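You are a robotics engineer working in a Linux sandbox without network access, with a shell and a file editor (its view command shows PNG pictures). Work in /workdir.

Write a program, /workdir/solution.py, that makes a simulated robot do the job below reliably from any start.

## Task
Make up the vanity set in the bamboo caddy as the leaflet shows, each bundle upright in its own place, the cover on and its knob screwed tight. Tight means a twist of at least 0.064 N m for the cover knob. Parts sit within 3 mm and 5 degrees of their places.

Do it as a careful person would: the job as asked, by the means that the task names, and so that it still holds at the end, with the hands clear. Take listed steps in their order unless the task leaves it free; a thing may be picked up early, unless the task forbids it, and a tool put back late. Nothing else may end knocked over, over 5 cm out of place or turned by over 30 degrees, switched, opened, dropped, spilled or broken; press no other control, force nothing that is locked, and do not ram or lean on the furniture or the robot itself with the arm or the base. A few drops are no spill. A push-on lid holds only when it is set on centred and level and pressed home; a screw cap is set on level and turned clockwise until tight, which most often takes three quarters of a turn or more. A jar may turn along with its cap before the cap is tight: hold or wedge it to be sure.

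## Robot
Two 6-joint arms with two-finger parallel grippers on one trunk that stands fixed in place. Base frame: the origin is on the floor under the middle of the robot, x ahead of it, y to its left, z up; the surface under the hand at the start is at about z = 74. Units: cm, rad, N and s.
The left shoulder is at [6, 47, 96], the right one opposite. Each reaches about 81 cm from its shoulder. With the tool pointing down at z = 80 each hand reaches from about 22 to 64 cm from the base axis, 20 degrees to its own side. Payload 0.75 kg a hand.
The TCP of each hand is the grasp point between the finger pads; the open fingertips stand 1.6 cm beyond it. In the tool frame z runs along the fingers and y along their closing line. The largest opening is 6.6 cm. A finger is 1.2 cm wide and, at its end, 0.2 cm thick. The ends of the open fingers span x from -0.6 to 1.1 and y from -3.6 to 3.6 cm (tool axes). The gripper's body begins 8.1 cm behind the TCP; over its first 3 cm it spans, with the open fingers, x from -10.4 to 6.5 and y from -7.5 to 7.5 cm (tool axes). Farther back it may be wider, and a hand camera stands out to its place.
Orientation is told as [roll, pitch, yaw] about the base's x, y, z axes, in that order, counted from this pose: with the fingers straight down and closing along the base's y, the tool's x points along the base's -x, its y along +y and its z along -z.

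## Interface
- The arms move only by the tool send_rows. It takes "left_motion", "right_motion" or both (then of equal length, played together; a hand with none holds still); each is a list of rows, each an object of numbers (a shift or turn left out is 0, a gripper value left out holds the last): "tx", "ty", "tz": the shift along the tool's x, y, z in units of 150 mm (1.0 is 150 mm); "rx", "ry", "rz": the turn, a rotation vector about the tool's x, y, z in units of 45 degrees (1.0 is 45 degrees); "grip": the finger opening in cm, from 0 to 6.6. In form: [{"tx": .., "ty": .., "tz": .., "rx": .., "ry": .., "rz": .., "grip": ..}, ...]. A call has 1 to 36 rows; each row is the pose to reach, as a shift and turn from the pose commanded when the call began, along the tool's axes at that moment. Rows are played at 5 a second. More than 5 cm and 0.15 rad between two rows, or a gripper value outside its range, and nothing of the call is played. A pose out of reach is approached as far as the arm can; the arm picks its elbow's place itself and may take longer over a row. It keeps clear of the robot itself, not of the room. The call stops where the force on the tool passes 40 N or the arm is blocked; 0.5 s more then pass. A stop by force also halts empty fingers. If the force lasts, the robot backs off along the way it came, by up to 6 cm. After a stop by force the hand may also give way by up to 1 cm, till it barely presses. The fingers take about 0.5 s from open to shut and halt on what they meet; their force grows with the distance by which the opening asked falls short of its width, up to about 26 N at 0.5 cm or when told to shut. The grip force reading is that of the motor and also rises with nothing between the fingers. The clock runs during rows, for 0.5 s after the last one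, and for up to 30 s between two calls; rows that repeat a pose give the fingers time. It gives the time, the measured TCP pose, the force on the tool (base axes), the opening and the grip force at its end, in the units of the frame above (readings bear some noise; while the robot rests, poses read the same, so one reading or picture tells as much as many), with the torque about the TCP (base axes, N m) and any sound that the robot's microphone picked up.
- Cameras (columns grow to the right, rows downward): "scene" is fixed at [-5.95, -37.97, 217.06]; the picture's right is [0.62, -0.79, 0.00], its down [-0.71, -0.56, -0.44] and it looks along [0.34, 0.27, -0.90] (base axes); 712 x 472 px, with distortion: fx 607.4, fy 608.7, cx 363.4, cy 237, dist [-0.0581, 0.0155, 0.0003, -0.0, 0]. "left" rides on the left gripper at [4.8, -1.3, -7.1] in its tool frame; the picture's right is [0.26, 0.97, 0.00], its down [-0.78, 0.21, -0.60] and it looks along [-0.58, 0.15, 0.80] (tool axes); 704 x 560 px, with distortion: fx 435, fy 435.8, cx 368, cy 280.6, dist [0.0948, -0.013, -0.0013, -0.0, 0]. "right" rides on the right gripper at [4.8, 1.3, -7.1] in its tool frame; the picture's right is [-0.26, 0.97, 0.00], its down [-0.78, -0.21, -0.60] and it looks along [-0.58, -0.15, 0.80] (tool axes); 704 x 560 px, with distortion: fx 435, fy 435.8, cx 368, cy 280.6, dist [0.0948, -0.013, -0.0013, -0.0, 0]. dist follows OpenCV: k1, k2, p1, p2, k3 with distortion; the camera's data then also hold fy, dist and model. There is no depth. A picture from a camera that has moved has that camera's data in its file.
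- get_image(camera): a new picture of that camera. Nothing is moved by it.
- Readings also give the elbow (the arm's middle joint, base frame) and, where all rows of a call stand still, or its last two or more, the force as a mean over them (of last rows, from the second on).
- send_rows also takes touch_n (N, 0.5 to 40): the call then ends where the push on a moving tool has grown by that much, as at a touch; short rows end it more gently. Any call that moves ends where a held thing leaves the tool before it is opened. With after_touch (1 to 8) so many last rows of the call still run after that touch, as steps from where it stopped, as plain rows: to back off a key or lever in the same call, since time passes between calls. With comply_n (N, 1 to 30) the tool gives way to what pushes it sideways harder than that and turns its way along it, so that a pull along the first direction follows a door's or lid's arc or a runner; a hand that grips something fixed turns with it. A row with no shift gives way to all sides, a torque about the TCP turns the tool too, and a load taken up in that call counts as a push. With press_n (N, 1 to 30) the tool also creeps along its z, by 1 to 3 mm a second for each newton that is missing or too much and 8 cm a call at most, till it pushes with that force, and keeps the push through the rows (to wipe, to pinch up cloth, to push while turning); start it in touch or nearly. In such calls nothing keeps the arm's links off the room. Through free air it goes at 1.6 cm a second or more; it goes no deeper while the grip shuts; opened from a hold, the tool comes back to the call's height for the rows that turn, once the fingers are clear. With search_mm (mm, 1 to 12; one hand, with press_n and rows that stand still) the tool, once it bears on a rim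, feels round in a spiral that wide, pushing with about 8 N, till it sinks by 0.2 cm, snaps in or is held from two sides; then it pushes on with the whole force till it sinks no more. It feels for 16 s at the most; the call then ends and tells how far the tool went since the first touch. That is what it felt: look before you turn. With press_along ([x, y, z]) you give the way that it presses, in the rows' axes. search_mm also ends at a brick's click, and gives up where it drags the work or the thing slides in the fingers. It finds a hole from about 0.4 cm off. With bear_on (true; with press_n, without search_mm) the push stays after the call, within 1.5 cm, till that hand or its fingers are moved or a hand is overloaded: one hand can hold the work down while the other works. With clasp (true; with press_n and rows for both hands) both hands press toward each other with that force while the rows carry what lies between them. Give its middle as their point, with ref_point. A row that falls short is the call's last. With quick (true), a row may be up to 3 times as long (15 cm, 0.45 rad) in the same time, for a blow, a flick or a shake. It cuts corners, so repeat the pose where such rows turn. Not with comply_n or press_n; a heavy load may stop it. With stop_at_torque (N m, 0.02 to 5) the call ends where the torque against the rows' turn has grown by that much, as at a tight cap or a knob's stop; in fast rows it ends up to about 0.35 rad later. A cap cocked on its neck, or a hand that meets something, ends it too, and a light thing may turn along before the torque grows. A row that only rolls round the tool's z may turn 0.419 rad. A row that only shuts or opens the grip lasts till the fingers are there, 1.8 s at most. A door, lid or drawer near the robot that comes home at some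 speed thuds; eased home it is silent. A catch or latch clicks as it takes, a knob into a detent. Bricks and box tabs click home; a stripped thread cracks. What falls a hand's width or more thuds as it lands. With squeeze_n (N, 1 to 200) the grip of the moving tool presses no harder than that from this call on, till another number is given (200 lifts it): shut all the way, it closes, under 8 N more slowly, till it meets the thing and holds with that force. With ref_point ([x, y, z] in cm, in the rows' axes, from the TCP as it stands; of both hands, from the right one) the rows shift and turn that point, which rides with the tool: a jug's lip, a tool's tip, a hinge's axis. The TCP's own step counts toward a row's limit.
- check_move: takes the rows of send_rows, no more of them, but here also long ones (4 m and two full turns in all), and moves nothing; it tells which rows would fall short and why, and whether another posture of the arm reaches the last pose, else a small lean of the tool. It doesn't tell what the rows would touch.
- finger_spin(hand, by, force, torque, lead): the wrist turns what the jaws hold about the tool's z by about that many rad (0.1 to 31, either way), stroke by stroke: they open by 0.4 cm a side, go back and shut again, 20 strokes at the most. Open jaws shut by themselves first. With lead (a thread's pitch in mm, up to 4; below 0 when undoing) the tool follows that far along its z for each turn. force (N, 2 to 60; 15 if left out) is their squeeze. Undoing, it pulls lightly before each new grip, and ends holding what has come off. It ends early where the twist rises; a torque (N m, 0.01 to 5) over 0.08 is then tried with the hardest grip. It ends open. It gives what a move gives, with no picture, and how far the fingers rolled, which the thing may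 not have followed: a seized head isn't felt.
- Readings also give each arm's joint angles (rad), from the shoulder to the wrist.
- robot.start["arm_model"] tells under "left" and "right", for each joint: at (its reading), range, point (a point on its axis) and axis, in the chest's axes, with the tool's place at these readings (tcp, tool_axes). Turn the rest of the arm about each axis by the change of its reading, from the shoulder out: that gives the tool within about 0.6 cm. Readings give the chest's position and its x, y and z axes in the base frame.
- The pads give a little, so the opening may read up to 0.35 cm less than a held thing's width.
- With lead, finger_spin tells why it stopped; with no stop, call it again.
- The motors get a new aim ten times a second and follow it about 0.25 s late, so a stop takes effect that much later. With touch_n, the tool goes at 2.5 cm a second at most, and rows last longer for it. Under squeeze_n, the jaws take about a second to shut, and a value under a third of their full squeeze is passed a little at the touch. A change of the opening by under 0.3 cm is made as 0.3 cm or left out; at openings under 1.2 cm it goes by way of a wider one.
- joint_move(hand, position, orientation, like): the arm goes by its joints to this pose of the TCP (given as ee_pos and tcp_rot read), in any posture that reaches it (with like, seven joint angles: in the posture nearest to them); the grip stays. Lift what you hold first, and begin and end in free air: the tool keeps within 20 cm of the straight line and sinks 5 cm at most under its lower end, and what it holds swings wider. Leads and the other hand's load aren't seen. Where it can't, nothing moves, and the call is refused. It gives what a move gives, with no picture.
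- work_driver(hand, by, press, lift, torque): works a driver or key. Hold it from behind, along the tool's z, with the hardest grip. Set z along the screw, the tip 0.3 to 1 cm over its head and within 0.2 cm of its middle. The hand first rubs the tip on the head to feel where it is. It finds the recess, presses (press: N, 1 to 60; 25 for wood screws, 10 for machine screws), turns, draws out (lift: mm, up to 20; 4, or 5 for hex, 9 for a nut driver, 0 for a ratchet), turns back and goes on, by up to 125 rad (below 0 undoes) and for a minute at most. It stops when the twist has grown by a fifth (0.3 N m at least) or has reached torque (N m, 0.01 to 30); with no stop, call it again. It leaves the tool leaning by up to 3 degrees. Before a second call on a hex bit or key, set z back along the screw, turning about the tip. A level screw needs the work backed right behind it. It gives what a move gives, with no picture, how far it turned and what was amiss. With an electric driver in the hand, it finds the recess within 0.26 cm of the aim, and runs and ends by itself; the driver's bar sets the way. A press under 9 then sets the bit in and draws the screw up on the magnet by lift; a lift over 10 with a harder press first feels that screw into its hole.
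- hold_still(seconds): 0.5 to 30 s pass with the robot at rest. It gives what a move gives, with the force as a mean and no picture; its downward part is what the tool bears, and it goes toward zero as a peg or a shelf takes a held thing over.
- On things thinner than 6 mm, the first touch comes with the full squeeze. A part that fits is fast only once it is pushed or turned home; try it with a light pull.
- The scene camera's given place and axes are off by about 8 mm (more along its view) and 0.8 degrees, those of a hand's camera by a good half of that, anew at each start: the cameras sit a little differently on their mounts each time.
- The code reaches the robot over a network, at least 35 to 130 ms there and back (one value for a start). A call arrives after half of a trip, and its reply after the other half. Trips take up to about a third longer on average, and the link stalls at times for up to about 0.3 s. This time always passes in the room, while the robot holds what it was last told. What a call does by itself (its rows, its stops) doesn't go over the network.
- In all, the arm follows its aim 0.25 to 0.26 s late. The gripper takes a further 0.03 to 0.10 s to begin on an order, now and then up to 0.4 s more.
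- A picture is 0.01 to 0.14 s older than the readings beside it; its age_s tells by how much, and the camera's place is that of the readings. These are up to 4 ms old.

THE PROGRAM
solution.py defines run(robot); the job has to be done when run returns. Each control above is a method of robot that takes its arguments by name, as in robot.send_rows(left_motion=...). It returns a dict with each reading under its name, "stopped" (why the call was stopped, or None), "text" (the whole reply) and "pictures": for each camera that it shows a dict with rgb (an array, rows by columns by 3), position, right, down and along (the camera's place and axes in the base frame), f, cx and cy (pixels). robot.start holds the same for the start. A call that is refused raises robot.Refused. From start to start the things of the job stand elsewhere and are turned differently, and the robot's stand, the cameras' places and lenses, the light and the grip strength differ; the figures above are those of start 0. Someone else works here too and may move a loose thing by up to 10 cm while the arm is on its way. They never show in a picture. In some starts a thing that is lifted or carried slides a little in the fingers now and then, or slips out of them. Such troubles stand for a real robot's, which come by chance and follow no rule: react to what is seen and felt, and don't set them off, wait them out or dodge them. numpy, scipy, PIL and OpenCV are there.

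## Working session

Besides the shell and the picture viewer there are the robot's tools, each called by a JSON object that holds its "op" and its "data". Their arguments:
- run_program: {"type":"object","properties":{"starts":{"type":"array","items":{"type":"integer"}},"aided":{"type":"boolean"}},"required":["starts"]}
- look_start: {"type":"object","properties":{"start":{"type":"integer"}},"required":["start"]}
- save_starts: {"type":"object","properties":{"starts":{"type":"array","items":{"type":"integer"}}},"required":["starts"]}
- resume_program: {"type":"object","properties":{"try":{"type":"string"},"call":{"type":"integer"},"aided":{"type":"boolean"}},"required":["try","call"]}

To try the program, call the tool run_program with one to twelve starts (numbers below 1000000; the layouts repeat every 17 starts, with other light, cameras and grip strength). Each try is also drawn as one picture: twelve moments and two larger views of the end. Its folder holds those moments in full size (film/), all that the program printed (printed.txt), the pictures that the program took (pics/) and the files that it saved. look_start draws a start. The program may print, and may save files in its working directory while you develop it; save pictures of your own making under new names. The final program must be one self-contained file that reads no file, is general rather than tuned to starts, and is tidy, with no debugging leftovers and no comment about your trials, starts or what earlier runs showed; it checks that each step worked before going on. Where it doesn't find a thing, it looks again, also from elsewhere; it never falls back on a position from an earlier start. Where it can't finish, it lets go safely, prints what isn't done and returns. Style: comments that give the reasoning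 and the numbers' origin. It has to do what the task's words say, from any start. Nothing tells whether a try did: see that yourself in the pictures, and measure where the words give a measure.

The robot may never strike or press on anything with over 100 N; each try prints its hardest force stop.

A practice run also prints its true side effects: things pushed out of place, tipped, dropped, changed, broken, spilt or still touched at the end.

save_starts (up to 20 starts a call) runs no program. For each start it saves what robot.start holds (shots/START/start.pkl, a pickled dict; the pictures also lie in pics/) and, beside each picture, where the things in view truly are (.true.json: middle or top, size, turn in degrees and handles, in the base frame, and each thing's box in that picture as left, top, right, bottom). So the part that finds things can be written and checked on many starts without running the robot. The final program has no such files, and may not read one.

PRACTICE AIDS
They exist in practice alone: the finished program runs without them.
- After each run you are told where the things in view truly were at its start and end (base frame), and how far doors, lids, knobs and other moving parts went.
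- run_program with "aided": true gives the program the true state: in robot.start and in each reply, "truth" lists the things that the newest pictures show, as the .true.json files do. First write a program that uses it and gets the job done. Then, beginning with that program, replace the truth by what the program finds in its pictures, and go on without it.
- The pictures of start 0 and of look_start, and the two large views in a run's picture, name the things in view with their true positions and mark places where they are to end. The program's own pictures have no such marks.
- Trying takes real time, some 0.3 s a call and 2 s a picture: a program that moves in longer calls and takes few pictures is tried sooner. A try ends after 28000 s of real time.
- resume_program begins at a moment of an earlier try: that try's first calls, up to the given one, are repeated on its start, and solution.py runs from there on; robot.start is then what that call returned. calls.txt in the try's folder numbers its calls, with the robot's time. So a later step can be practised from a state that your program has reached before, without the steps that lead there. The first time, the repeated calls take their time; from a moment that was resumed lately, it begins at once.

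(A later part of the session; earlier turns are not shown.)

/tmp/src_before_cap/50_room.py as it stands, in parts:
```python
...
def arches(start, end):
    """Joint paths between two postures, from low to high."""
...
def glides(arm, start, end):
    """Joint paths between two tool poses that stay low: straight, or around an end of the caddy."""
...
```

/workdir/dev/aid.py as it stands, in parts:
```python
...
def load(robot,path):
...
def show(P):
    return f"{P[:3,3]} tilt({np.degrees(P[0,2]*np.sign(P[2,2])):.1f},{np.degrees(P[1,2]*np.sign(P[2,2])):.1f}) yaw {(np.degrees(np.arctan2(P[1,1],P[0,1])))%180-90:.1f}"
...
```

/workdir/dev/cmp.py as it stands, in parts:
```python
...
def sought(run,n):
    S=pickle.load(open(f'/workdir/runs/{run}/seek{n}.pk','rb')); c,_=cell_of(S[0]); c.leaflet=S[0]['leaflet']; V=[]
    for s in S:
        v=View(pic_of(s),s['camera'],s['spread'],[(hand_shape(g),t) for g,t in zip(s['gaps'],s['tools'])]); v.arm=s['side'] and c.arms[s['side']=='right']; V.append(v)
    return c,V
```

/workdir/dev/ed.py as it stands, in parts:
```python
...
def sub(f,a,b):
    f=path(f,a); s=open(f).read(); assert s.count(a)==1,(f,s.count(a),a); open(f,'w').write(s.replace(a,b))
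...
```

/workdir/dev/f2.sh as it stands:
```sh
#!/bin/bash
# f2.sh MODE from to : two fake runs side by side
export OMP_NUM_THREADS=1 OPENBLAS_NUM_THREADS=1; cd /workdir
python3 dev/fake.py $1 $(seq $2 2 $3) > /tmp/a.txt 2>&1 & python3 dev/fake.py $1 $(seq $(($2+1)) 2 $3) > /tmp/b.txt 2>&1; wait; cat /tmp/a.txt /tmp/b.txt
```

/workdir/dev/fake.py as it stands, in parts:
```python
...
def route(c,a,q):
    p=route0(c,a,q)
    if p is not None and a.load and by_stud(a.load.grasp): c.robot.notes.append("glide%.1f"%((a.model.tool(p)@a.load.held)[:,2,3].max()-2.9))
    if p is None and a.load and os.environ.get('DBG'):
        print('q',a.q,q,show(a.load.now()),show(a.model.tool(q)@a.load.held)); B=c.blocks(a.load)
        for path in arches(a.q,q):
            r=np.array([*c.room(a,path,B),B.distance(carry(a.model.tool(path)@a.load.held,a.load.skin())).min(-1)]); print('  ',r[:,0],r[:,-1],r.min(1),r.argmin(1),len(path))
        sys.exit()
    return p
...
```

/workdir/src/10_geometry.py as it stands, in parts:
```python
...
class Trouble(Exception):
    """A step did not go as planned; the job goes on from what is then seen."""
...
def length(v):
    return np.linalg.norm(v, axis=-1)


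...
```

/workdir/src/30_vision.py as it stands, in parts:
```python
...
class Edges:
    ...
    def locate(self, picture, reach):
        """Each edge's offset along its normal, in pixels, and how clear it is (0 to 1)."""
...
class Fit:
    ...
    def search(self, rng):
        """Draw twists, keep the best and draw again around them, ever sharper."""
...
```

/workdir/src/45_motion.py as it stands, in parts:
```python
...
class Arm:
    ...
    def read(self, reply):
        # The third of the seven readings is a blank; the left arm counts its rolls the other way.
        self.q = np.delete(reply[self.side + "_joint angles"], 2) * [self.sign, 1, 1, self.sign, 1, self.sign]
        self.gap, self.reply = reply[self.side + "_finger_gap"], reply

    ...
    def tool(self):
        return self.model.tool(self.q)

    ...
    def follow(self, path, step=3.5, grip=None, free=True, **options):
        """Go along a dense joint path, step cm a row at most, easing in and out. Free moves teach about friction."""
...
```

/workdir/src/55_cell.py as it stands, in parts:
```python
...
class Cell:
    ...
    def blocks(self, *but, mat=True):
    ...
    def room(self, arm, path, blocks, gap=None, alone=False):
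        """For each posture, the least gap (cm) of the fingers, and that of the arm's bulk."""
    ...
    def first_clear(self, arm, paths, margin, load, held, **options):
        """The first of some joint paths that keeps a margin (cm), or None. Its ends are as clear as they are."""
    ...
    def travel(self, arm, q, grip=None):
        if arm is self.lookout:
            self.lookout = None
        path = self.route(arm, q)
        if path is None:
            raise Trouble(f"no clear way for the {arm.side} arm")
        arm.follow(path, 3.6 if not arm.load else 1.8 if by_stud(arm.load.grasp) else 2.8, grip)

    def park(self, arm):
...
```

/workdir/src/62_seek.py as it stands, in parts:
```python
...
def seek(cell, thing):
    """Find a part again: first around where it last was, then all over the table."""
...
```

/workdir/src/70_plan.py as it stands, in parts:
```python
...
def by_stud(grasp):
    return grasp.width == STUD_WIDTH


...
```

```bash
cd /workdir && export OMP_NUM_THREADS=1 OPENBLAS_NUM_THREADS=1; nproc; time dev/f2.sh c 0 16
```

```text
1
0 r0,0,-0.2/30 cover->[3.3 9.8 2.9] z0 r4,2,0.0/45 r0,0,-0.2/60 | the cover has slipped out; OK  [831s 19s]
2 l0,0,3.6/50 cover->[-2.7  9.   2.9] z0 | the cover has slipped out; no arm can move the cover as needed x6; Not done: cover, knob.  [514s 12s]
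4 r0,0,3.6/35 glide3.0 cover->[ 2.7 11.5  3.8] z-1 r4,0,-0.4/49 r0,0,-0.2/60 | the cover has slipped out; no clear way for the right arm; OK {'finger@put:cover': -0.4, 'finger@recover:': -0.5} [834s 13s]
6 l0,0,3.6/20 glide3.0 cover->[-19.2   6.7   2.9] z0 l0,0,3.6/40 glide4.7 l0,0,-0.2/10 | the cover has slipped out; OK  [809s 26s]
8 r0,0,-0.9/19 cover->[32.5  9.9  2. ] z0 r4,-2,0.0/30 l0,0,-0.2/52 l0,0,-0.2/52 l0,0,-0.2/52 l0,0,-0.2/52 l0,0,-0.2/52 l0,0,-0.2/52 | the cover has slipped out; no clear way for the left arm x6; Not done: cover, knob.  [506s 23s]
10 r0,0,-0.2/30 cover->[ 5.8 10.8  2.9] z0 r4,-2,0.0/45 r0,0,-0.2/60 | the cover has slipped out; OK {'finger@recover:': -0.3} [842s 11s]
12 r0,0,3.6/50 glide3.7 cover->[21.9  6.5  3.8] z-1 | the cover has slipped out; no arm can move the cover as needed x6; Not done: cover, knob.  [544s 15s]
14 l0,0,-0.9/10 cover->[-1.9  9.9  2.9] z0 l4,2,0.0/30 l0,0,-0.2/52 l0,0,-0.2/52 l0,0,-0.2/52 l0,0,-0.2/52 l0,0,-0.2/52 | the cover has slipped out; no clear way for the left arm x6; Not done: pad stack, black bundle, cover, knob.  [252s 61s]
16 r0,0,3.6/35 glide3.0 cover->[-4.3  8.6  3.8] z-1 l4,0,-0.4/36 r0,0,-0.2/60 | the cover has slipped out; OK {'finger@put:cover': -0.6, 'finger@recover:': -0.9} [836s 31s]
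1 r0,0,3.6/50 glide3.7 cover->[18.4  9.9  3.8] z-1 r4,0,-0.4/49 l0,0,-0.2/52 | the cover has slipped out; OK  [832s 14s]
3 l0,0,-0.2/38 cover->[ 2.  10.4  2.9] z0 l4,2,0.0/45 l0,0,-0.2/52 l0,0,-0.2/52 l0,0,-0.2/52 l0,0,-0.2/52 l0,0,-0.2/52 l0,0,-0.2/52 | the cover has slipped out; no clear way for the left arm x6; Not done: cover, knob. {'finger@recover:': -1.0} [430s 12s]
5 l0,0,-0.2/30 cover->[-5.2 11.8  2.9] z0 l4,2,0.0/45 l0,0,-0.2/52 l0,0,-0.2/52 l0,0,-0.2/52 l0,0,-0.2/52 l0,0,-0.2/52 l0,0,-0.2/52 | the cover has slipped out; no clear way for the left arm x6; Not done: cover, knob. {'finger@take:cover': -0.7, 'finger@recover:': -0.7} [439s 12s]
7 r0,0,-0.2/38 cover->[-2.8  7.9  2.9] z0 l4,2,0.0/45 l0,0,-0.2/52 l0,0,-0.2/52 l0,0,-0.2/52 l0,0,-0.2/52 l0,0,-0.2/52 l0,0,-0.2/52 | the cover has slipped out; no clear way for the left arm x6; Not done: cover, knob.  [439s 12s]
9 r0,0,3.6/35 glide3.7 cover->[17.7  2.1  3.8] z-1 r4,0,-0.4/49 r0,0,-0.2/60 | the cover has slipped out; no clear way for the right arm; OK  [883s 21s]
11 l0,0,-0.2/10 cover->[-2.7 -7.6  2.9] z0 l0,0,3.6/40 glide4.7 l0,0,-0.2/10 | the cover has slipped out; OK  [760s 12s]
13 r0,0,-0.2/30 cover->[1.7 7.8 3.8] z-1 r4,0,-0.4/49 l0,0,-0.2/60 | the cover has slipped out; OK  [774s 11s]
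15 l0,0,-0.2/20 cover->[0.8 7.2 3.8] z-1 | the cover has slipped out; no arm can move the cover as needed x6; Not done: cover, knob.  [473s 16s]
real	3m31.624s
user	5m18.675s
sys	0m0.442s
```

```bash
cd /workdir && cat dev/cmp.py dev/aid.py dev/hooks.py dev/fin.py dev/tl.sh; ls runs | tail -30
```

```text
import sys,pickle,glob,json; import numpy as np
from hooks import source
G={}; exec(compile(source()+open('/workdir/dev/aid.py').read(),'src','exec'),G); globals().update(G)
class View:
    def __init__(s,*a): s.picture,s.camera,s.spread,s.hands=a
def pic_of(s):
    f,c,d=s['lens']; return Picture(dict(rgb=s['rgb'],f=f[0],fy=f[1],cx=c[0],cy=c[1],dist=d,right=[1,0,0],down=[0,1,0],along=[0,0,1],position=[0,0,0]))
def shots(run): return pickle.load(open(glob.glob(f'/workdir/runs/{run}*/shots.pkl')[0],'rb'))
def render(pic,cam,things):
    u,v=np.meshgrid(np.arange(pic.size[0]),np.arange(pic.size[1])); r=pic.rays(np.stack([u,v],-1).reshape(-1,2))@cam[:3,:3].T
    d,m,n,l,o=trace(things,cam[:3,3],r); return shade(m,n,l).reshape(*u.shape,3).astype(np.uint8)
def wire(im,pic,cam,shape,place,col=(255,0,0),k=1,o=(0,0),solids=None):
    for s in (solids or shape.solids):
        for a,b,*_ in s.edges:
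            P=carry(inverse(cam)@place,np.linspace(s.points[a],s.points[b],16)); P=P[P[:,2]>1]
            if len(P)>1: cv2.polylines(im,[np.round(((pic.project(P)-o+.5)*k-.5)*16).astype(np.int32)],False,col,1,cv2.LINE_AA,4)
def sheet(ims,cols,out='/tmp/s.png',scale=1):
    ims=[cv2.resize(np.clip(i,0,255).astype(np.uint8),None,fx=scale,fy=scale,interpolation=cv2.INTER_AREA) for i in ims]
    h=max(i.shape[0] for i in ims); w=max(i.shape[1] for i in ims); W=np.zeros((h*((len(ims)+cols-1)//cols),w*cols,3),np.uint8)
    for k,i in enumerate(ims): W[k//cols*h:k//cols*h+i.shape[0],k%cols*w:k%cols*w+i.shape[1]]=i if i.ndim==3 else i[...,None]
    cv2.imwrite(out,W[...,::-1])
def stretch(im,lo=2,hi=98):
    im=cv2.GaussianBlur(im.astype(np.float32),(0,0),.8); a,b=np.percentile(im,[lo,hi]); return np.clip((im-a)/(b-a)*255,0,255).astype(np.uint8)
class NoRobot:
    start=pickle.load(open('/workdir/shots/3/start.pkl','rb'))
def cell_of(s):
    c=Cell(NoRobot)
    for t,p in zip(c.things,s['things'].values()): t.place=p
    v=View(pic_of(s),s['camera'],s['spread'],[(hand_shape(g),t) for g,t in zip(s['gaps'],s['tools'])]); v.arm=None
    return c,v
def marks(v,fits):
    im=v.picture.rgb.copy()
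    for f in fits:
        if f.count:
            for p,g in zip((f.found.pixels+.5)*v.picture.focal/f.picture.focal-.5,f.good): x,y=np.round(p).astype(int); im[y:y+2,x:x+2]=(0,255,0) if g else (255,0,0)
    return im
def true_base(st):
    T=json.load(open(f'/workdir/shots/{st}/pics/000_scene.true.json'))['things']; cad=[t for t in T if 'caddy' in t['name']][0]
    return inverse(hinge(Z,np.radians(cad['yaw']),[*cad['centre'][:2],74.9]))
def surveyed(st):
    d=sorted(glob.glob(f'/workdir/runs/01[678]_start{st}/shots.pkl'))[-1]; S=pickle.load(open(d,'rb'))
    class R: start=pickle.load(open(f'/workdir/shots/{st}/start.pkl','rb'))
    c=load(R,d.split('runs/')[1].replace('shots.pkl','surveyed')); V=[]
    for s in S:
        v=View(pic_of(s),s['camera'],s['spread'],[(hand_shape(g),t) for g,t in zip(s['gaps'],s['tools'])]); v.arm=s['side'] and c.arms[s['side']=='right']; v.gaps=s['gaps']; V.append(v)
    T=json.load(open(f'/workdir/shots/{st}/pics/000_scene.true.json'))['things']; cad=[t for t in T if 'caddy' in t['name']][0]
    B=inverse(hinge(Z,np.radians(cad['yaw']),[*cad['centre'][:2],74.9])); truth={}; c.base=B
    for t in c.things[2:]:
        u=[u for u in T if NAMES[t.name] in u['name']][0]
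        truth[t.name]=B@hinge(Z,np.radians(u['yaw']),np.array(u['centre'])-(0,0,.5*(t is c.cover)))@(hinge(X,np.radians(u['tilt'])) if t is c.cover else hinge(Y,np.radians(u['tilt'])))
    return c,V,truth
def found(st):
    class R: start=pickle.load(open(f'/workdir/shots/{st}/start.pkl','rb'))
    d=sorted(glob.glob(f'/workdir/runs/01[678]_start{st}/shots.pkl'))[-1]
    c=load(R,d.split('runs/')[1].replace('shots.pkl','surveyed'))
    for t,p in zip(c.things,pickle.load(open(f'/workdir/shots/{st}/found.pkl','rb'))['places']): t.place=p
    for a in c.arms: a.q=a.park
    c.base=true_base(st)
    return c
def replay(run,nm):
    import types
    S=pickle.load(open(glob.glob(f'/workdir/runs/{run}/{nm}.pk')[0],'rb')); c,_=cell_of(S[0]); c.leaflet=S[0]['leaflet']; V=[]
    for s in S:
        v=View(pic_of(s),s['camera'],s['spread'],[(hand_shape(g),t) for g,t in zip(s['gaps'],s['tools'])]); v.arm=c.arms[s['side']=='right']; V.append(v)
    t=[t for t in c.things if t.name[:5]==s['name'][:5]][0]
    if s['held'][s['name']] is not None:
        tool=t.place@inverse(s['H']); t.held=s['H']; t.holder=v.arm; v.arm.model=types.SimpleNamespace(mount=s['mount'],tool=lambda q:tool)
    return c,t,V,s['prior']
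def logged(run):
    import re
    for l in open(f'/workdir/runs/{run}/log.txt'):
        if re.match(r'v\d',l):
            m=re.search(r'true \[(.*)\] tilt (\d+)',l); yield l[:4],l.split()[2],m and np.array(m[1].split(),float),m and int(m[2])
def sought(run,n):
    S=pickle.load(open(f'/workdir/runs/{run}/seek{n}.pk','rb')); c,_=cell_of(S[0]); c.leaflet=S[0]['leaflet']; V=[]
    for s in S:
        v=View(pic_of(s),s['camera'],s['spread'],[(hand_shape(g),t) for g,t in zip(s['gaps'],s['tools'])]); v.arm=s['side'] and c.arms[s['side']=='right']; V.append(v)
    return c,V
import pickle, time
np.set_printoptions(linewidth=200,suppress=True,precision=2)
NAMES={'pink bundle':'pink','pad stack':'blue','black bundle':'black','cover':'clear','knob':'knob'}
def overlay(view,fits,name,s=1):
    pic=view.picture; im=(255*(pic.rgb/255.)**.8).astype(np.uint8)
    for f in fits:
        if f is None or not f.count: continue
        for p,g in zip((f.found.pixels+.5)*pic.focal/f.picture.focal-.5,f.good):
            x,y=np.round(p).astype(int); im[y:y+2,x:x+2]=(0,255,0) if g else (255,0,0)
    cv2.imwrite(name+'.jpg',im[...,::-1])
def keep(c,view,tag):
    c.shots.append(dict(tag=tag,side=view.arm and view.arm.side,rgb=view.picture.rgb.astype(np.uint8),lens=(view.picture.focal,view.picture.centre,view.picture.dist),camera=view.camera,spread=view.spread,
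       tools=[h[1] for h in view.hands],gaps=[a.gap for a in c.arms],leaflet=c.leaflet,held={t.name:t.holder and t.held for t in c.things},qs=[a.q for a in c.arms],mount=view.arm and view.arm.model.mount,things={t.name:t.now() for t in c.things}))
class Spy:
    """Wraps the robot: counts calls, keeps the last truth."""
    def __init__(s,robot,n=0): s.r=robot; s.T={}; s.n=n; s.start=robot.start; s.Refused=robot.Refused; s.truth=robot.start.get('truth'); s.last=robot.start
    def __getattr__(s,k):
        f=getattr(s.r,k)
        def g(**kw):
            t0=time.time(); o=f(**kw); s.T[k]=s.T.get(k,0)+time.time()-t0; s.n+=1; s.last=o if 'time' in o else s.last
            if k=="get_image": s.truth=o.get("truth")
            else:
                for w in ('sound','heard','thud','click','crack'):
                    if w in o.get('text',''): log('   SOUND',[l for l in o['text'].splitlines() if w in l]); break
            return o
        return g
def save(c,name):
    d=dict(n=c.robot.n,capped=bool(c.knob.bearer),tight=c.tight,base=c.base,tbase=getattr(c,'tbase',c.base),leaflet=c.leaflet,scene=c.scene_camera,arms=[dict(model=dict(a.model.__dict__),fr=dict(a.friction.__dict__),command=a.command) for a in c.arms],
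        things=[dict(place=t.place,last=t.last,grasp=t.grasp and tuple(t.grasp),held=t.held,holder=t.holder and c.arms.index(t.holder)) for t in c.things])
    pickle.dump(d,open(name+'.ck','wb'))
def load(robot,path):
    d=pickle.load(open('/workdir/runs/'+path+'.ck','rb')); robot.n=d['n']; c=Cell(robot); c.base=d['base']; c.tbase=d.get('tbase',c.base); c.leaflet=d['leaflet']; c.scene_camera=d.get('scene'); c.surveyed=True; c.shots=[]
    for a,e in zip(c.arms,d['arms']):
        a.model=Calibration(np.eye(4),np.eye(4)); a.model.__dict__.update(e['model']); a.friction.__dict__.update(e['fr'] if e['fr']['state'].ndim==1 else {}); a.command=e['command']
    for t,e in zip(c.things,d['things']):
        t.place,t.last,t.held,t.grasp=e['place'],e.get('last'),e['held'],e.get('grasp') and Grasp(*e['grasp']); t.holder=None if e['holder'] is None else c.arms[e['holder']]
        if t.holder: t.holder.load=t
    if d.get('capped'): c.tight=d['tight']; c.knob.bearer=c.cover; c.cover.cap=knob_shape(c.knob.held[2,3]); c.cover.grasps=[g for g in c.cover.grasps if not by_stud(g)]
    return c
def show(P):
    return f"{P[:3,3]} tilt({np.degrees(P[0,2]*np.sign(P[2,2])):.1f},{np.degrees(P[1,2]*np.sign(P[2,2])):.1f}) yaw {(np.degrees(np.arctan2(P[1,1],P[0,1])))%180-90:.1f}"
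def true_of(c,t):
    T=[u for u in (c.robot.truth or []) if NAMES.get(t.name,'divider') in u['name']]
    if not T: return 'no truth'
    u=min(T,key=lambda u:length(carry(c.tbase,u['centre'])-t.now()[:3,3]))
    return f"true {carry(c.tbase,u['centre'])-(0,0,.5*(t is c.cover))} tilt {u['tilt']} yaw {u['yaw']+np.degrees(np.arctan2(c.tbase[1,0],c.tbase[0,0])):.0f}"
LOG=[None]
def log(*a):
    if LOG[0] is None: LOG[0]=open('log.txt','w')
    LOG[0].write(' '.join(map(str,a))+'\n'); LOG[0].flush()
import glob
def source(hooked=True):
    s=''.join(open(f).read() for f in sorted(glob.glob('/workdir/src/*.py')))
    for a,b in [("        self.support, self.count, self.merit = good.mean()","        self.good, self.found = good, edges; self.support, self.count, self.merit = good.mean()"),
                ("        best = max(sightings, key","        self.all_fits = sightings; best = self.last_fit = max(sightings, key"),
                ("\n    thing.place = found\n","\n    thing.place, thing.merit = found, best\n")]*hooked:
        assert s.count(a)==1,a
        s=s.replace(a,b)
    return s
import re,sys,glob,numpy as np
np.set_printoptions(precision=2,suppress=True,linewidth=200)
E=[];T=[];F=[]
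for d in sorted(sum([glob.glob(f'/workdir/runs/{p}*') for p in sys.argv[1:]],[])):
    L=open(d+'/log.txt').read(); m=re.findall(r"'\w+ (-?\d+),(-?\d+)/",open(d+'/printed.txt').read())
    if len(m)<3 or 'made up' not in L: continue
    def est(part): return [10*(np.array(re.findall(nm+r'.* d[\d.]+/\d+ \[(.*?)\]',part)[-1].split(),float)[:2]-(x,0)) for nm,x in (('pink',-5),('pad s',0),('black',5))]
    P=[p.split('== advance')[0] for p in L.split('== inspect')[1:]]
    E.append(est(P[-1])); F.append(est(P[-3])); T.append(np.array(m,float))
E,T,F=map(np.array,(E,T,F)); print(len(E))
for n,v in (('true',T),('est last',E),('est open',F),('last-true',E-T),('open-true',F-T),('last-open',E-F)): print(n,v.mean(0).ravel(),v.std(0).ravel())
#!/bin/bash
for d in /workdir/runs/$1_*; do echo "${d##*start}: $(grep '^== \(take\|inspect\|screw\|seek\|recover\|set_down\)\|^!! the' $d/log.txt | sed 's/== //; s/ t[0-9]*$//; s/ bundle//; s/ divider//; s/ stack//; s/take //; s/set_down.*/v/; s/screw_knob/screw/; s/inspect.*/I/; s/ *#/#/; s/^!!.*/!/' | tr '\n' ' ')"; done
043_start72
043_start76
043_start80
043_start84
043_start85
043_start91
044_start101
044_start71
044_start73
044_start75
044_start77
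044_start78
044_start79
044_start81
044_start82
044_start83
044_start86
044_start97
045_start170000
045_start170001
045_start170002
045_start170003
045_start170004
045_start170005
045_start170006
045_start170007
045_start170008
045_start170009
045_start170010
045_start170011
```

```bash
cd /workdir && export OMP_NUM_THREADS=1 OPENBLAS_NUM_THREADS=1; for s in 3 8 4 9; do echo == $s; DBG=1 python3 dev/fake.py c $s 2>&1 | head -20; done; cat src/45_motion.py | sed -n 1,154p
```

```text
== 3
3 l0,0,-0.2/38 cover->[ 2.  10.4  2.9] z0 l4,2,0.0/45 l0,0,-0.2/52 l0,0,-0.2/52 l0,0,-0.2/52 l0,0,-0.2/52 l0,0,-0.2/52 l0,0,-0.2/52 | the cover has slipped out; no clear way for the left arm x6; Not done: cover, knob. {'finger@recover:': -1.0} [430s 12s]
== 8
8 r0,0,-0.9/19 cover->[32.5  9.9  2. ] z0 r4,-2,0.0/30 l0,0,-0.2/52 l0,0,-0.2/52 l0,0,-0.2/52 l0,0,-0.2/52 l0,0,-0.2/52 l0,0,-0.2/52 | the cover has slipped out; no clear way for the left arm x6; Not done: cover, knob.  [506s 23s]
== 4
q [0.36 0.69 1.6  1.48 0.51 0.88] [ 1.05  0.36  1.79 -0.69  1.23  2.12] [ 2.63 11.51  6.75] tilt(-1.7,-20.6) yaw -4.7 [12.   -7.5  10.57] tilt(-28.6,-49.6) yaw 60.0
   [3.8 4.  3. ] [4.   4.   2.47] [-1.73  2.42 -4.63] [18 13 67] 105
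   [3.8 4.  3. ] [4.   4.   2.47] [-0.93  3.88 -2.41] [24 17 68] 108
   [3.8 4.  3. ] [4.   4.   2.47] [-0.93  4.   -2.58] [23  0 73] 115
   [3.8 4.  3. ] [4.   4.   2.47] [ 1.27  4.   -1.34] [29  0 23] 112
   [3.8 4.  3. ] [4.   4.   2.47] [ 1.49  4.   -1.  ] [28  0 23] 125
   [3.8 4.  3. ] [4.   4.   2.47] [3.8  4.   0.18] [ 0  0 65] 117
   [3.8 4.  3. ] [4.   4.   2.47] [3.8  4.   0.97] [ 0  0 93] 137
   [3.8 4.  3. ] [4.   4.   2.47] [3.8  4.   2.14] [  0   0 120] 123
   [3.8 4.  3. ] [4.   4.   2.47] [3.8 4.  2.1] [ 0  0 87] 155
   [3.8 4.  3. ] [4.   4.   2.47] [3.8  4.   2.15] [  0   0 130] 133
   [3.8 4.  3. ] [4.   4.   2.47] [ 3.8  4.  -0.1] [ 0  0 98] 177
   [3.8 4.  3. ] [4.   4.   2.47] [3.8  4.   2.14] [  0   0 142] 145
   [3.8 4.  3. ] [4.   4.   2.47] [ 3.8   4.   -1.32] [  0   0 121] 209
== 9
q [0.14 0.55 1.9  1.35 0.7  0.41] [ 0.68  0.73  1.16 -0.64  1.76  2.21] [17.69  2.09  6.75] tilt(-1.5,-20.7) yaw -4.0 [24.   -3.   10.57] tilt(-57.3,-0.0) yaw 0.0
   [4.  4.  1.4] [4.   4.   2.47] [ 3.41  4.   -3.69] [51  0 81] 117
   [4.  4.  1.4] [4.   4.   2.47] [ 4.    4.   -1.55] [ 0  0 83] 121
   [4.  4.  1.4] [4.   4.   2.47] [ 4.    4.   -1.22] [ 0  0 86] 127
   [4.  4.  1.4] [4.   4.   2.47] [ 4.    4.   -0.26] [ 0  0 84] 123
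   [4.  4.  1.4] [4.   4.   2.47] [4.   4.   0.21] [ 0  0 91] 137
   [4.  4.  1.4] [4.   4.   2.47] [4.   4.   1.35] [0 0 1] 129
   [4.  4.  1.4] [4.   4.   2.47] [4.   4.   1.29] [0 0 2] 149
   [4.  4.  1.4] [4.   4.   2.47] [4.   4.   1.35] [0 0 1] 135
   [4.  4.  1.4] [4.   4.   2.47] [4.   4.   1.29] [0 0 2] 167
   [4.  4.  1.4] [4.   4.   2.47] [4.   4.   1.35] [0 0 1] 145
   [4.  4.  1.4] [4.   4.   2.47] [4.   4.   1.29] [0 0 2] 189
   [4.  4.  1.4] [4.   4.   2.47] [4.   4.   1.35] [0 0 1] 157
   [4.  4.  1.4] [4.   4.   2.47] [4.   4.   1.29] [0 0 2] 221


def strides(path):
    """How far the tool goes between postures; a row may be 5 cm or 0.15 rad, so a radian counts 36 cm."""
    tools = chain(path)[:, -1]
    moves = twist_between(tools[:-1], tools[1:])
    return np.maximum(length(moves[:, :3]), 36 * length(moves[:, 3:]))


class Arm:
    """Moves one arm by joint paths, with the joints' friction made up for."""

    # N m for a radian between command and reading, from pushing on the mat.
    STIFFNESS = np.array([43.0, 265.0, 227.0, 10.0, 37.0, 10.0])

    def __init__(self, robot, side):
        self.robot, self.side = robot, side
        self.sign = 1 if side == "right" else -1
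        self.shoulder = pose((6, -47 * self.sign, 96))
        self.park = self.rest(np.array(robot.start["pictures"]["scene"]["position"]))
        self.friction, self.model, self.load = Friction(), None, None
        self.read(robot.start)
        self.command, self.adrift = self.q.copy(), False

    def rest(self, eye):
        """A folded posture. It turns away from the table if it would hide over a tenth of it from the scene camera."""
        rays = unit(np.array(list(product(range(25, 71, 5), range(-40, 41, 5), [MAT_HEIGHT]))) - eye)
        waists = self.sign * np.array([0.22, -0.25, -0.7])
        postures = [np.array([waist, -0.43, 2.1, 0, 1.48, waist]) for waist in waists]
        return min(postures, key=lambda q: max(np.mean(trace(self.screens(q), eye, rays)[-1] >= 0), 0.1))

    def screens(self, q):
        """[(shape, pose)] of the limbs and the hand in the base frame, as the readings tell them."""
        frames = self.shoulder @ chain(q)
        return [(LIMB, frames[1]), (LIMB, frames[2]), (hand_shape(OPEN), frames[5])]

    def read(self, reply):
        # The third of the seven readings is a blank; the left arm counts its rolls the other way.
        self.q = np.delete(reply[self.side + "_joint angles"], 2) * [self.sign, 1, 1, self.sign, 1, self.sign]
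        self.gap, self.reply = reply[self.side + "_finger_gap"], reply

    @property
    def tool(self):
        return self.model.tool(self.q)

    @property
    def parked(self):
        return length(self.q - self.park) < 0.2

    def send(self, commands, grip=None, **options):
        """Play joint commands as rows, each told from the pose commanded before the call."""
        commands = np.vstack([self.command, commands])
        commands = np.vstack([np.linspace(a, b, int(way / 4.5) + 2)[1:]
                              for a, b, way in zip(commands, commands[1:], strides(commands))])
        for part in np.array_split(commands, -(-len(commands) // 36)):
            steps = twist_between(chain(self.command)[-1], chain(part)[:, -1]) / np.repeat([15, np.pi / 4], 3)
            rows = [dict(zip(("tx", "ty", "tz", "rx", "ry", "rz"), map(float, step))) for step in steps]
            if grip is not None:
                rows = [dict(row, grip=float(grip)) for row in rows]
            try:
                self.read(self.robot.send_rows(**{self.side + "_motion": rows}, **options))
            except self.robot.Refused as refusal:
                raise Trouble(f"a move was refused: {refusal}") from refusal
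            self.command = part[-1]
            if self.reply["stopped"]:
                # The robot now takes the measured pose for its command, so the lag counts from here.
                self.command, self.friction = self.q.copy(), Friction()
                raise Trouble(self.reply["stopped"])
            if "out of reach" in self.reply["text"]:
                # The command now stands where the row fell short, which is not told.
                self.command, self.adrift = self.q - self.friction.lag(self.q, 0), True
                raise Trouble(f"the {self.side} arm fell short")

    def anchor(self):
        """Give the command as a pose in the base frame, so that it is known exactly again."""
        tool = self.shoulder @ chain(self.command)[-1]
        orientation = Rotation.from_matrix(tool[:3, :3] @ FINGERS_DOWN).as_euler("xyz").tolist()
        with suppress(self.robot.Refused):
            self.read(self.robot.joint_move(hand=self.side, position=tool[:3, 3].tolist(), orientation=orientation,
                                            like=self.reply[self.side + "_joint angles"]))
            self.adrift, self.friction = False, Friction()

    def follow(self, path, step=3.5, grip=None, free=True, **options):
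        """Go along a dense joint path, step cm a row at most, easing in and out. Free moves teach about friction."""
        path = np.vstack([self.q, path])
        way = np.r_[0, np.cumsum(strides(path) + 1e-9)]
        count = int(np.ceil(way[-1] / step)) + (3 if way[-1] > 0.7 else 1)
        speeds = np.minimum(1, np.minimum(np.arange(1, count + 1), np.arange(count, 0, -1)) ** 1.5 / 5)
        marks = way[-1] * np.cumsum(speeds) / speeds.sum()
        rows = np.array([np.interp(marks, way, joint) for joint in path.T]).T
        dragged, command, direction, commands = self.q, self.command, np.zeros(6), []
        for row in rows:
            # A joint keeps its command until it has to move by more than the readings' error.
            moving = np.abs(row - dragged) > np.where(direction * (row - dragged) > 0, 0, 0.001)
            direction = np.where(moving, np.sign(row - dragged), direction)
            dragged = np.where(moving, row, dragged)
            command = np.where(moving, row - self.friction.lag(row, direction), command)
            commands.append(command)
        self.send(commands + [command] * (1 + (way[-1] > 3)), grip, **options)
        if free and direction.any():
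            self.friction.learn(self.q, direction, self.q - command, length(self.q - path[0]))

    def straight(self, target, start=None):
        """The joint path on which the tool goes straight to a pose."""
        start = self.tool if start is None else start
        twist = twist_between(start, target)
        count = int(length(twist[:3]) / 0.5 + length(twist[3:]) / 0.05) + 2
        return self.model.angles(between(start, target, np.linspace(0, 1, count)))

    def line(self, target, step=1.5, **options):
        path = self.straight(target)
        if not within_range(path, 0.16).all():
            raise Trouble(f"the {self.side} arm does not reach")
        self.follow(path, step, **options)

    def aim(self, target, point=PAD, within=0.1, tries=5):
        """Bring a point of the tool over its place in the target pose, to within so many cm.

        Each move lands about 0.7 mm off at random, so it is made again until one is good.
        """
        for _ in range(tries):
            miss = carry(self.tool, point) - carry(target, point)
            askew = length(twist_between(self.tool, target)[3:])
            if length(miss[:2]) < within and abs(miss[2]) < 0.17 and askew < 0.02:
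                return True
            self.line(target, 1.0)
        return False

    def press(self, force, shifts=((0, 0, 0),)):
        """Push down with a force (N) from where the tool is, by the joints' springs, through some shifts."""
        slopes = adjoint(pose(-carry(self.tool, PAD))) @ joint_twists(self.model.frames(self.q))
        spring = -force * slopes[Z] / 100 / self.STIFFNESS
        path = self.model.angles(shifted(self.tool, np.array(shifts, float)))
        self.send(np.vstack([path, path[-1]]) + spring - self.friction.lag(self.q, np.tanh(spring / 0.002)))

    def relax(self):
        """Take out of the joints what spring their friction would not hold."""
        self.send([np.clip(self.command, *(self.q - self.friction.lag(self.q, 0.7 * side) for side in SIDES))])

    def grip(self, gap, squeeze=200):
        self.send([self.command] * 3, gap, squeeze_n=squeeze)
        for _ in range(4):
            before = self.gap
            if abs(before - gap) < 0.1:
                break
            self.send([self.command] * 2)
            if abs(self.gap - before) < 0.02:
                break

    def mount(self):
        """The camera's pose on the tool, as the robot tells it."""
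        start = self.robot.start
        axes = Rotation.from_euler("xyz", start[self.side + "_tcp_rot"]).as_matrix() @ FINGERS_DOWN
        return inverse(pose(start[self.side + "_ee_pos"], axes)) @ Picture(start["pictures"][self.side]).told_pose
```

```bash
cd /workdir && export OMP_NUM_THREADS=1 OPENBLAS_NUM_THREADS=1; python3 - <<'E'
s=open('dev/fake.py').read()
s=s.replace("""    if p is None and a.load and os.environ.get('DBG'):
""","""    if p is None and not a.load and os.environ.get('DBG'):
        print('q',a.q,q,show(a.tool),show(a.model.tool(q)),'cover',c.cover.place); B=c.blocks(None)
        for path in arches(a.q,q):
            r=np.array([*c.room(a,path,B)]); print('  ',r[:,0],r[:,-1],r.min(1),r.argmin(1),len(path))
        sys.exit()
    if p is None and a.load and os.environ.get('DBG'):
""")
open('dev/fake.py','w').write(s)
E
for s in 3 8; do echo == $s; DBG=1 python3 dev/fake.py c $s 2>&1 | head -20; done; cat src/60_survey.py | sed -n 1,96p
```

```text
== 3
q [-0.27  0.52  1.44 -0.8   1.07  1.67] [-0.95  0.51  1.74  1.32  0.75 -1.87] [-19.5   10.99  18.59] tilt(-40.5,0.0) yaw -0.0 [-11.98   4.86  13.36] tilt(-0.0,-45.1) yaw 90.0 cover [[ -0.    -1.    -0.   -11.98]
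 [ -0.     0.    -1.    10.99]
 [  1.    -0.    -0.     7.97]
 [  0.     0.     0.     1.  ]]
   [3.71 4.  ] [1.9 4. ] [1.01 2.19] [90 53] 107
   [3.71 4.  ] [1.9 4. ] [0.69 3.54] [90 75] 109
   [3.71 4.  ] [1.9 4. ] [1.64 4.  ] [97  0] 117
   [3.71 4.  ] [1.9 4. ] [0.45 4.  ] [91  0] 113
   [3.71 4.  ] [1.9 4. ] [1.9 4. ] [126   0] 127
   [3.71 4.  ] [1.9 4. ] [0.85 4.  ] [84  0] 119
   [3.71 4.  ] [1.9 4. ] [1.9 4. ] [138   0] 139
   [3.71 4.  ] [1.9 4. ] [1.57 4.  ] [121   0] 125
   [3.71 4.  ] [1.9 4. ] [1.9 4. ] [156   0] 157
   [3.71 4.  ] [1.9 4. ] [1.58 4.  ] [131   0] 135
   [3.71 4.  ] [1.9 4. ] [1.9 4. ] [178   0] 179
   [3.71 4.  ] [1.9 4. ] [1.58 4.  ] [143   0] 147
   [3.71 4.  ] [1.9 4. ] [1.9 4. ] [210   0] 211
== 8
q [-0.68 -0.3   2.32 -0.4   0.62  0.42] [-1.28  0.42  1.89  1.07  1.04 -2.17] [-12.25 -15.01  21.62] tilt(-28.6,-12.0) yaw 29.5 [  0.01 -13.61  13.36] tilt(-0.0,-45.1) yaw 90.0 cover [[ 0.   -1.   -0.    0.01]
 [-0.    0.   -1.   -7.48]
 [ 1.    0.   -0.    7.97]
 [ 0.    0.    0.    1.  ]]
   [4. 4.] [1.9 4. ] [1.71 4.  ] [110   0] 121
   [4. 4.] [1.9 4. ] [1.62 4.  ] [111   0] 123
   [4. 4.] [1.9 4. ] [1.75 4.  ] [117   0] 131
   [4. 4.] [1.9 4. ] [1.61 4.  ] [110   0] 128
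   [4. 4.] [1.9 4. ] [1.82 4.  ] [122   0] 141
   [4. 4.] [1.9 4. ] [1.74 4.  ] [128   0] 133
   [4. 4.] [1.9 4. ] [1.82 4.  ] [144   0] 153
   [4. 4.] [1.9 4. ] [1.76 4.  ] [134   0] 139
   [4. 4.] [1.9 4. ] [1.82 4.  ] [162   0] 171
   [4. 4.] [1.9 4. ] [1.75 4.  ] [144   0] 149
   [4. 4.] [1.9 4. ] [1.82 4.  ] [184   0] 193
   [4. 4.] [1.9 4. ] [1.75 4.  ] [156   0] 161
   [4. 4.] [1.9 4. ] [1.82 4.  ] [216   0] 225


# ---------------------------------------------------------------------------
# Looking around.
# ---------------------------------------------------------------------------

def overview(cell):
    """A view of the scene camera, with both arms out of its way; the board tells where that camera is."""
    for arm in cell.arms:
        cell.park(arm)
    view = View(cell, cell.picture("scene"), cell.scene_camera, spread_of([0.5, 0.5, 1], [0.012] * 3), 0.35)
    if not view.on_board or (cell.surveyed and length(view.board.twist[:2]) > 0.6):
        cell.surveyed = False
        raise Trouble("the board is not where it was")
    return view


def viewpoints(cell, arm, target, distance):
    """Random postures from which an arm's camera sees a point from at least a distance, and their merits."""
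    count, mount = 1500, arm.model.mount
    leans = turn(np.c_[cell.rng.uniform(-1.1, 1.1, (count, 2)), np.zeros(count)])
    axes = leans @ hinge(Z, cell.rng.uniform(-np.pi, np.pi, count))[:, :3, :3] @ FINGERS_DOWN
    # The fingers hide the picture's lower third, so the target is put above its middle.
    sight = axes @ mount[:3, :3] @ unit((0, -0.25, 1))
    far = distance * cell.rng.uniform(1, 1.4, (count, 1))
    q = arm.model.angles(pose(target - far * sight - axes @ mount[:3, 3], axes))
    good = within_range(q) & (np.abs(q[:, 3]) < 1.6) & (np.abs(q[:, 5]) < 2.4) & (q[:, 2] > 0.75)
    good &= sight[:, 2] < -0.55
    return q[good], -0.15 * length(q[good] - arm.q) - far[good, 0] / distance


def go_to_best(cell, arm, q, merit, grip=None):
    """Travel to the best of some postures that is well clear of everything. Tells whether there is one."""
    roomy = np.minimum(*cell.room(arm, q, cell.blocks())) > 3.5
    for choice in q[roomy][np.argsort(-merit[roomy])[:40]]:
        if cell.route(arm, choice) is not None:
            cell.travel(arm, choice, grip)
            return True
    return False


def look_at(cell, arm, target, distance, earlier, grip=None):
    """Look at a point from about a distance, in a posture unlike those of earlier views. Gives one view or none."""
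    q, merit = viewpoints(cell, arm, target, distance)
    merit += np.min([length((q - view.q) * (1, 1, 1, 0.7, 1, 0.4)) for view in earlier if view.arm is arm]
                    + [np.ones(len(q))], 0)
    return [cell.look(arm)] if go_to_best(cell, arm, q, merit, grip) else []


def post_lookout(cell, thing, end):
    """Bring the free hand's camera to where it sees a held part from the side, all the way down to its end.

    The holding hand's own camera cannot tell a part that has slid from one that has swung.
    """
    holder, arm = thing.holder, cell.other(thing.holder)
    target = (thing.now()[:3, 3] + end[:3, 3]) / 2
    q, merit = viewpoints(cell, arm, target, 26)
    eyes = (arm.model.tool(q) @ arm.model.mount)[:, :3, 3]
    sights = unit(target - eyes)
    merit += 1.5 * length(np.cross(sights, unit(target - (holder.tool @ holder.model.mount)[:3, 3]))) + sights[:, 2]
    merit += np.minimum(np.abs(sights @ holder.tool[:3, 1]), 0.5)  # a swing in the grip shows along its axis
    points = thing.skin()[::5]
    for i in np.argsort(-merit)[:80]:
        for place in (thing.now(), end):
            rays = carry(place, points) - eyes[i]
            screens = cell.scenery(thing)[2:] + [(hand_shape(holder.gap), place @ inverse(thing.held))]
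            merit[i] += np.mean(trace(screens, eyes[i], unit(rays))[0] > length(rays))
    cell.lookout = arm if go_to_best(cell, arm, q, merit, OPEN) else None


def seat_camera(cell, views):
    """Find the fingers' outlines, which tell where the camera sits on the hand.

    One view can take a finger's ridge for its outline, so each view's answer is tried in all.
    """
    model = views[0].arm.model

    def fits(mount, spread):
        return [Fit(view.picture, view.camera, finger_shape(view.gap), view.camera @ inverse(mount),
                    cell.scenery(), spread, cell.rng) for view in views]

    wide = 2 * adjoint(model.mount) @ model.PRIOR[18:, 18:] @ adjoint(model.mount).T
    guesses = [inverse(fit.sight()[0]) for fit in fits(model.mount, wide)]
    best = max((fits(guess, wide / 400) for guess in guesses), key=lambda tried: sum(fit.support for fit in tried))
    model.finger_sights = [fit.sight() for fit in best if fit.count > 40 and fit.support > 0.5]
    model.solve()


def sweep(cell, arm):
    """Views of an arm's half of the table, from unlike postures and with several finger gaps."""
    views = []
    for x, y, distance, gap in ((0, 2, 36, OPEN), (14, 4, 34, OPEN), (24, -8, 30, 4.0), (4, -10, 28, OPEN),
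                                (22, 14, 30, 3.0), (2, 12, 28, OPEN), (0, 0, 24, OPEN)):
        views += look_at(cell, arm, np.array([arm.sign * x, y, 2]), distance, views, gap)
    cell.park(arm)
    return views
```

```bash
cd /workdir && export OMP_NUM_THREADS=1 OPENBLAS_NUM_THREADS=1; cat dev/ed.py; python3 - <<'E'
import sys; sys.path.insert(0,'dev')
from ed import *
sub('55','''        path = self.route(arm, q)
        if path is None:
            raise Trouble(f"no clear way for the {arm.side} arm")
        arm.follow(path, 3.6 if not arm.load else 1.8 if by_stud(arm.load.grasp) else 2.8, grip)
''','''        path, step = self.route(arm, q), 3.6 if not arm.load else 1.8 if by_stud(arm.load.grasp) else 2.8
        if path is None:  # a narrower way will do at half the speed
            ways = [*glides(arm, arm.tool, arm.model.tool(q)), *arches(arm.q, q)]
            path, step = self.first_clear(arm, ways, 1.2, arm.load, arm.load and arm.load.held), 1.5
        if path is None:
            raise Trouble(f"no clear way for the {arm.side} arm")
        arm.follow(path, step, grip)
''')
E
dev/f2.sh c 0 16
```

```text
import glob
def path(f,a):
    if '/' in f: return f
    F=[g for g in glob.glob('/workdir/src/*.py') if a in open(g).read()]
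    if len(F)>1: F=[g for g in F if g.split('/')[-1].startswith(f)]
    assert len(F)==1,(F,a); return F[0]
def sub(f,a,b):
    f=path(f,a); s=open(f).read(); assert s.count(a)==1,(f,s.count(a),a); open(f,'w').write(s.replace(a,b))
def cut(f,a,b,new=''):
    f=path(f,a); s=open(f).read(); i=s.index(a); j=s.index(b,i) if b else len(s); open(f,'w').write(s[:i]+new+s[j:])
0 r0,0,-0.2/30 cover->[3.3 9.8 2.9] z0 r4,2,0.0/45 r0,0,-0.2/60 | the cover has slipped out; OK  [831s 18s]
2 l0,0,3.6/50 cover->[-2.7  9.   2.9] z0 | the cover has slipped out; no arm can move the cover as needed x6; Not done: cover, knob.  [514s 13s]
4 r0,0,3.6/35 glide3.0 cover->[ 2.7 11.5  3.8] z-1 r4,0,-0.4/49 r0,0,-0.2/60 | the cover has slipped out; OK {'finger@put:cover': -0.4, 'finger@recover:': -0.5} [807s 13s]
6 l0,0,3.6/20 glide3.0 cover->[-19.2   6.7   2.9] z0 l0,0,3.6/40 glide4.7 l0,0,-0.2/10 | the cover has slipped out; OK  [809s 27s]
8 r0,0,-0.9/19 cover->[32.5  9.9  2. ] z0 r4,-2,0.0/30 l0,0,-0.2/52 | the cover has slipped out; OK  [848s 22s]
10 r0,0,-0.2/30 cover->[ 5.8 10.8  2.9] z0 r4,-2,0.0/45 r0,0,-0.2/60 | the cover has slipped out; OK {'finger@recover:': -0.3} [842s 12s]
12 r0,0,3.6/50 glide3.7 cover->[21.9  6.5  3.8] z-1 | the cover has slipped out; no arm can move the cover as needed x6; Not done: cover, knob.  [544s 16s]
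14 l0,0,-0.9/10 cover->[-1.9  9.9  2.9] z0 l4,2,0.0/30 l0,0,-0.2/52 l0,0,-0.2/0 | the cover has slipped out; no clear way for the left arm; OK  [855s 38s]
16 r0,0,3.6/35 glide3.0 cover->[-4.3  8.6  3.8] z-1 l4,0,-0.4/36 r0,0,-0.2/60 | the cover has slipped out; OK {'finger@put:cover': -0.6, 'finger@recover:': -0.9} [836s 32s]
1 r0,0,3.6/50 glide3.7 cover->[18.4  9.9  3.8] z-1 r4,0,-0.4/49 l0,0,-0.2/52 | the cover has slipped out; OK  [832s 13s]
3 l0,0,-0.2/38 cover->[ 2.  10.4  2.9] z0 l4,2,0.0/45 l0,0,-0.2/52 | the cover has slipped out; OK {'finger@recover:': -1.0} [771s 10s]
5 l0,0,-0.2/30 cover->[-5.2 11.8  2.9] z0 l4,2,0.0/45 l0,0,-0.2/52 | the cover has slipped out; OK {'finger@take:cover': -0.7, 'finger@recover:': -0.7} [768s 10s]
7 r0,0,-0.2/38 cover->[-2.8  7.9  2.9] z0 l4,2,0.0/45 l0,0,-0.2/52 | the cover has slipped out; OK  [775s 10s]
9 r0,0,3.6/35 glide3.7 cover->[17.7  2.1  3.8] z-1 r4,0,-0.4/49 r0,0,-0.2/60 | the cover has slipped out; OK  [868s 20s]
11 l0,0,-0.2/10 cover->[-2.7 -7.6  2.9] z0 l0,0,3.6/40 glide4.7 l0,0,-0.2/10 | the cover has slipped out; OK  [760s 12s]
13 r0,0,-0.2/30 cover->[1.7 7.8 3.8] z-1 r4,0,-0.4/49 l0,0,-0.2/60 | the cover has slipped out; OK  [774s 11s]
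15 l0,0,-0.2/20 cover->[0.8 7.2 3.8] z-1 | the cover has slipped out; no arm can move the cover as needed x6; Not done: cover, knob.  [473s 17s]
```

```bash
cd /workdir && export OMP_NUM_THREADS=1 OPENBLAS_NUM_THREADS=1; cat > dev/reg_cover.py <<'E'
import sys,time,re; sys.path.insert(0,'/workdir/dev')
from cmp import *
part=int(sys.argv[1])
L=sorted(glob.glob('/workdir/runs/0[34]*/seek*.pk'))
for k,f in enumerate(L):
    if k%2!=part: continue
    run,n=f.split('/')[-2],int(re.search(r'seek(\d+)',f)[1])
    try: c,V=sought(run,n)
    except Exception as e: print(run,n,'ERR',e); continue
    P=c.cover.place
    if P is None: print(run,n,'no cover'); continue
    if len(V)<8: continue
    c.cover.place=None; t0=time.time(); ok=locate(c,c.cover,V)
    Q=c.cover.place
    print(run,n,len(V),ok,'%.2f'%c.cover.merit, ok and 'd %.2f z %.2f/%.2f yaw %.2f'%(length((P-Q)[:3,3]),P[2,2],Q[2,2],abs(P[:3,0]@Q[:3,0])),'%.0fs'%(time.time()-t0),flush=True)
E
(timeout 570 python3 dev/reg_cover.py 0 > /tmp/a.txt 2>&1 &  timeout 570 python3 dev/reg_cover.py 1 > /tmp/b.txt 2>&1; wait); cat /tmp/a.txt /tmp/b.txt
```

```text
030_start40 129 no cover
030_start40 34 no cover
030_start40 97 no cover
030_start46 35 15 True 0.48 d 0.00 z 1.00/1.00 yaw 1.00 7s
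030_start48 34 15 True 0.51 d 0.01 z 1.00/1.00 yaw 1.00 7s
032_start40 43 15 True 0.46 d 0.01 z 1.00/1.00 yaw 1.00 7s
032_start46 34 15 True 0.58 d 0.01 z 1.00/1.00 yaw 1.00 7s
032_start53 34 15 True 0.54 d 0.00 z 1.00/1.00 yaw 1.00 7s
043_start70 34 15 True 0.53 d 0.02 z 1.00/1.00 yaw 1.00 7s
043_start85 35 15 True 0.52 d 0.00 z 1.00/1.00 yaw 1.00 6s
044_start101 34 15 True 0.55 d 0.01 z 1.00/1.00 yaw 1.00 6s
044_start71 35 15 True 0.53 d 0.00 z 1.00/1.00 yaw 1.00 6s
044_start75 34 15 True 0.57 d 0.00 z 1.00/1.00 yaw 1.00 6s
044_start78 34 15 True 0.54 d 0.00 z 1.00/1.00 yaw 1.00 7s
044_start81 36 15 True 0.56 d 0.00 z 1.00/1.00 yaw 1.00 6s
044_start82 34 15 True 0.59 d 0.02 z 1.00/1.00 yaw 1.00 6s
044_start86 34 15 True 0.49 d 0.01 z 1.00/1.00 yaw 1.00 6s
030_start40 161 no cover
030_start40 65 no cover
030_start42 34 15 True 0.50 d 0.02 z 0.99/0.99 yaw 1.00 6s
032_start52 34 15 True 0.52 d 0.03 z 1.00/1.00 yaw 1.00 7s
043_start40 35 15 True 0.40 d 0.39 z 1.00/1.00 yaw 1.00 6s
043_start72 35 15 True 0.52 d 0.01 z 1.00/1.00 yaw 1.00 6s
043_start76 34 15 True 0.57 d 0.12 z 1.00/1.00 yaw 1.00 5s
043_start80 34 15 True 0.50 d 0.00 z 1.00/1.00 yaw 1.00 7s
043_start84 35 15 True 0.56 d 0.00 z 1.00/1.00 yaw 1.00 7s
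043_start91 34 15 True 0.44 d 0.00 z 1.00/1.00 yaw 1.00 7s
044_start73 34 15 True 0.52 d 0.00 z 1.00/1.00 yaw 1.00 6s
044_start77 35 15 True 0.52 d 0.00 z 1.00/1.00 yaw 1.00 6s
044_start79 34 15 True 0.49 d 0.01 z 1.00/1.00 yaw 1.00 6s
044_start83 36 15 True 0.52 d 0.00 z 1.00/1.00 yaw 1.00 7s
044_start97 34 15 True 0.49 d 0.00 z 1.00/1.00 yaw 1.00 7s
```

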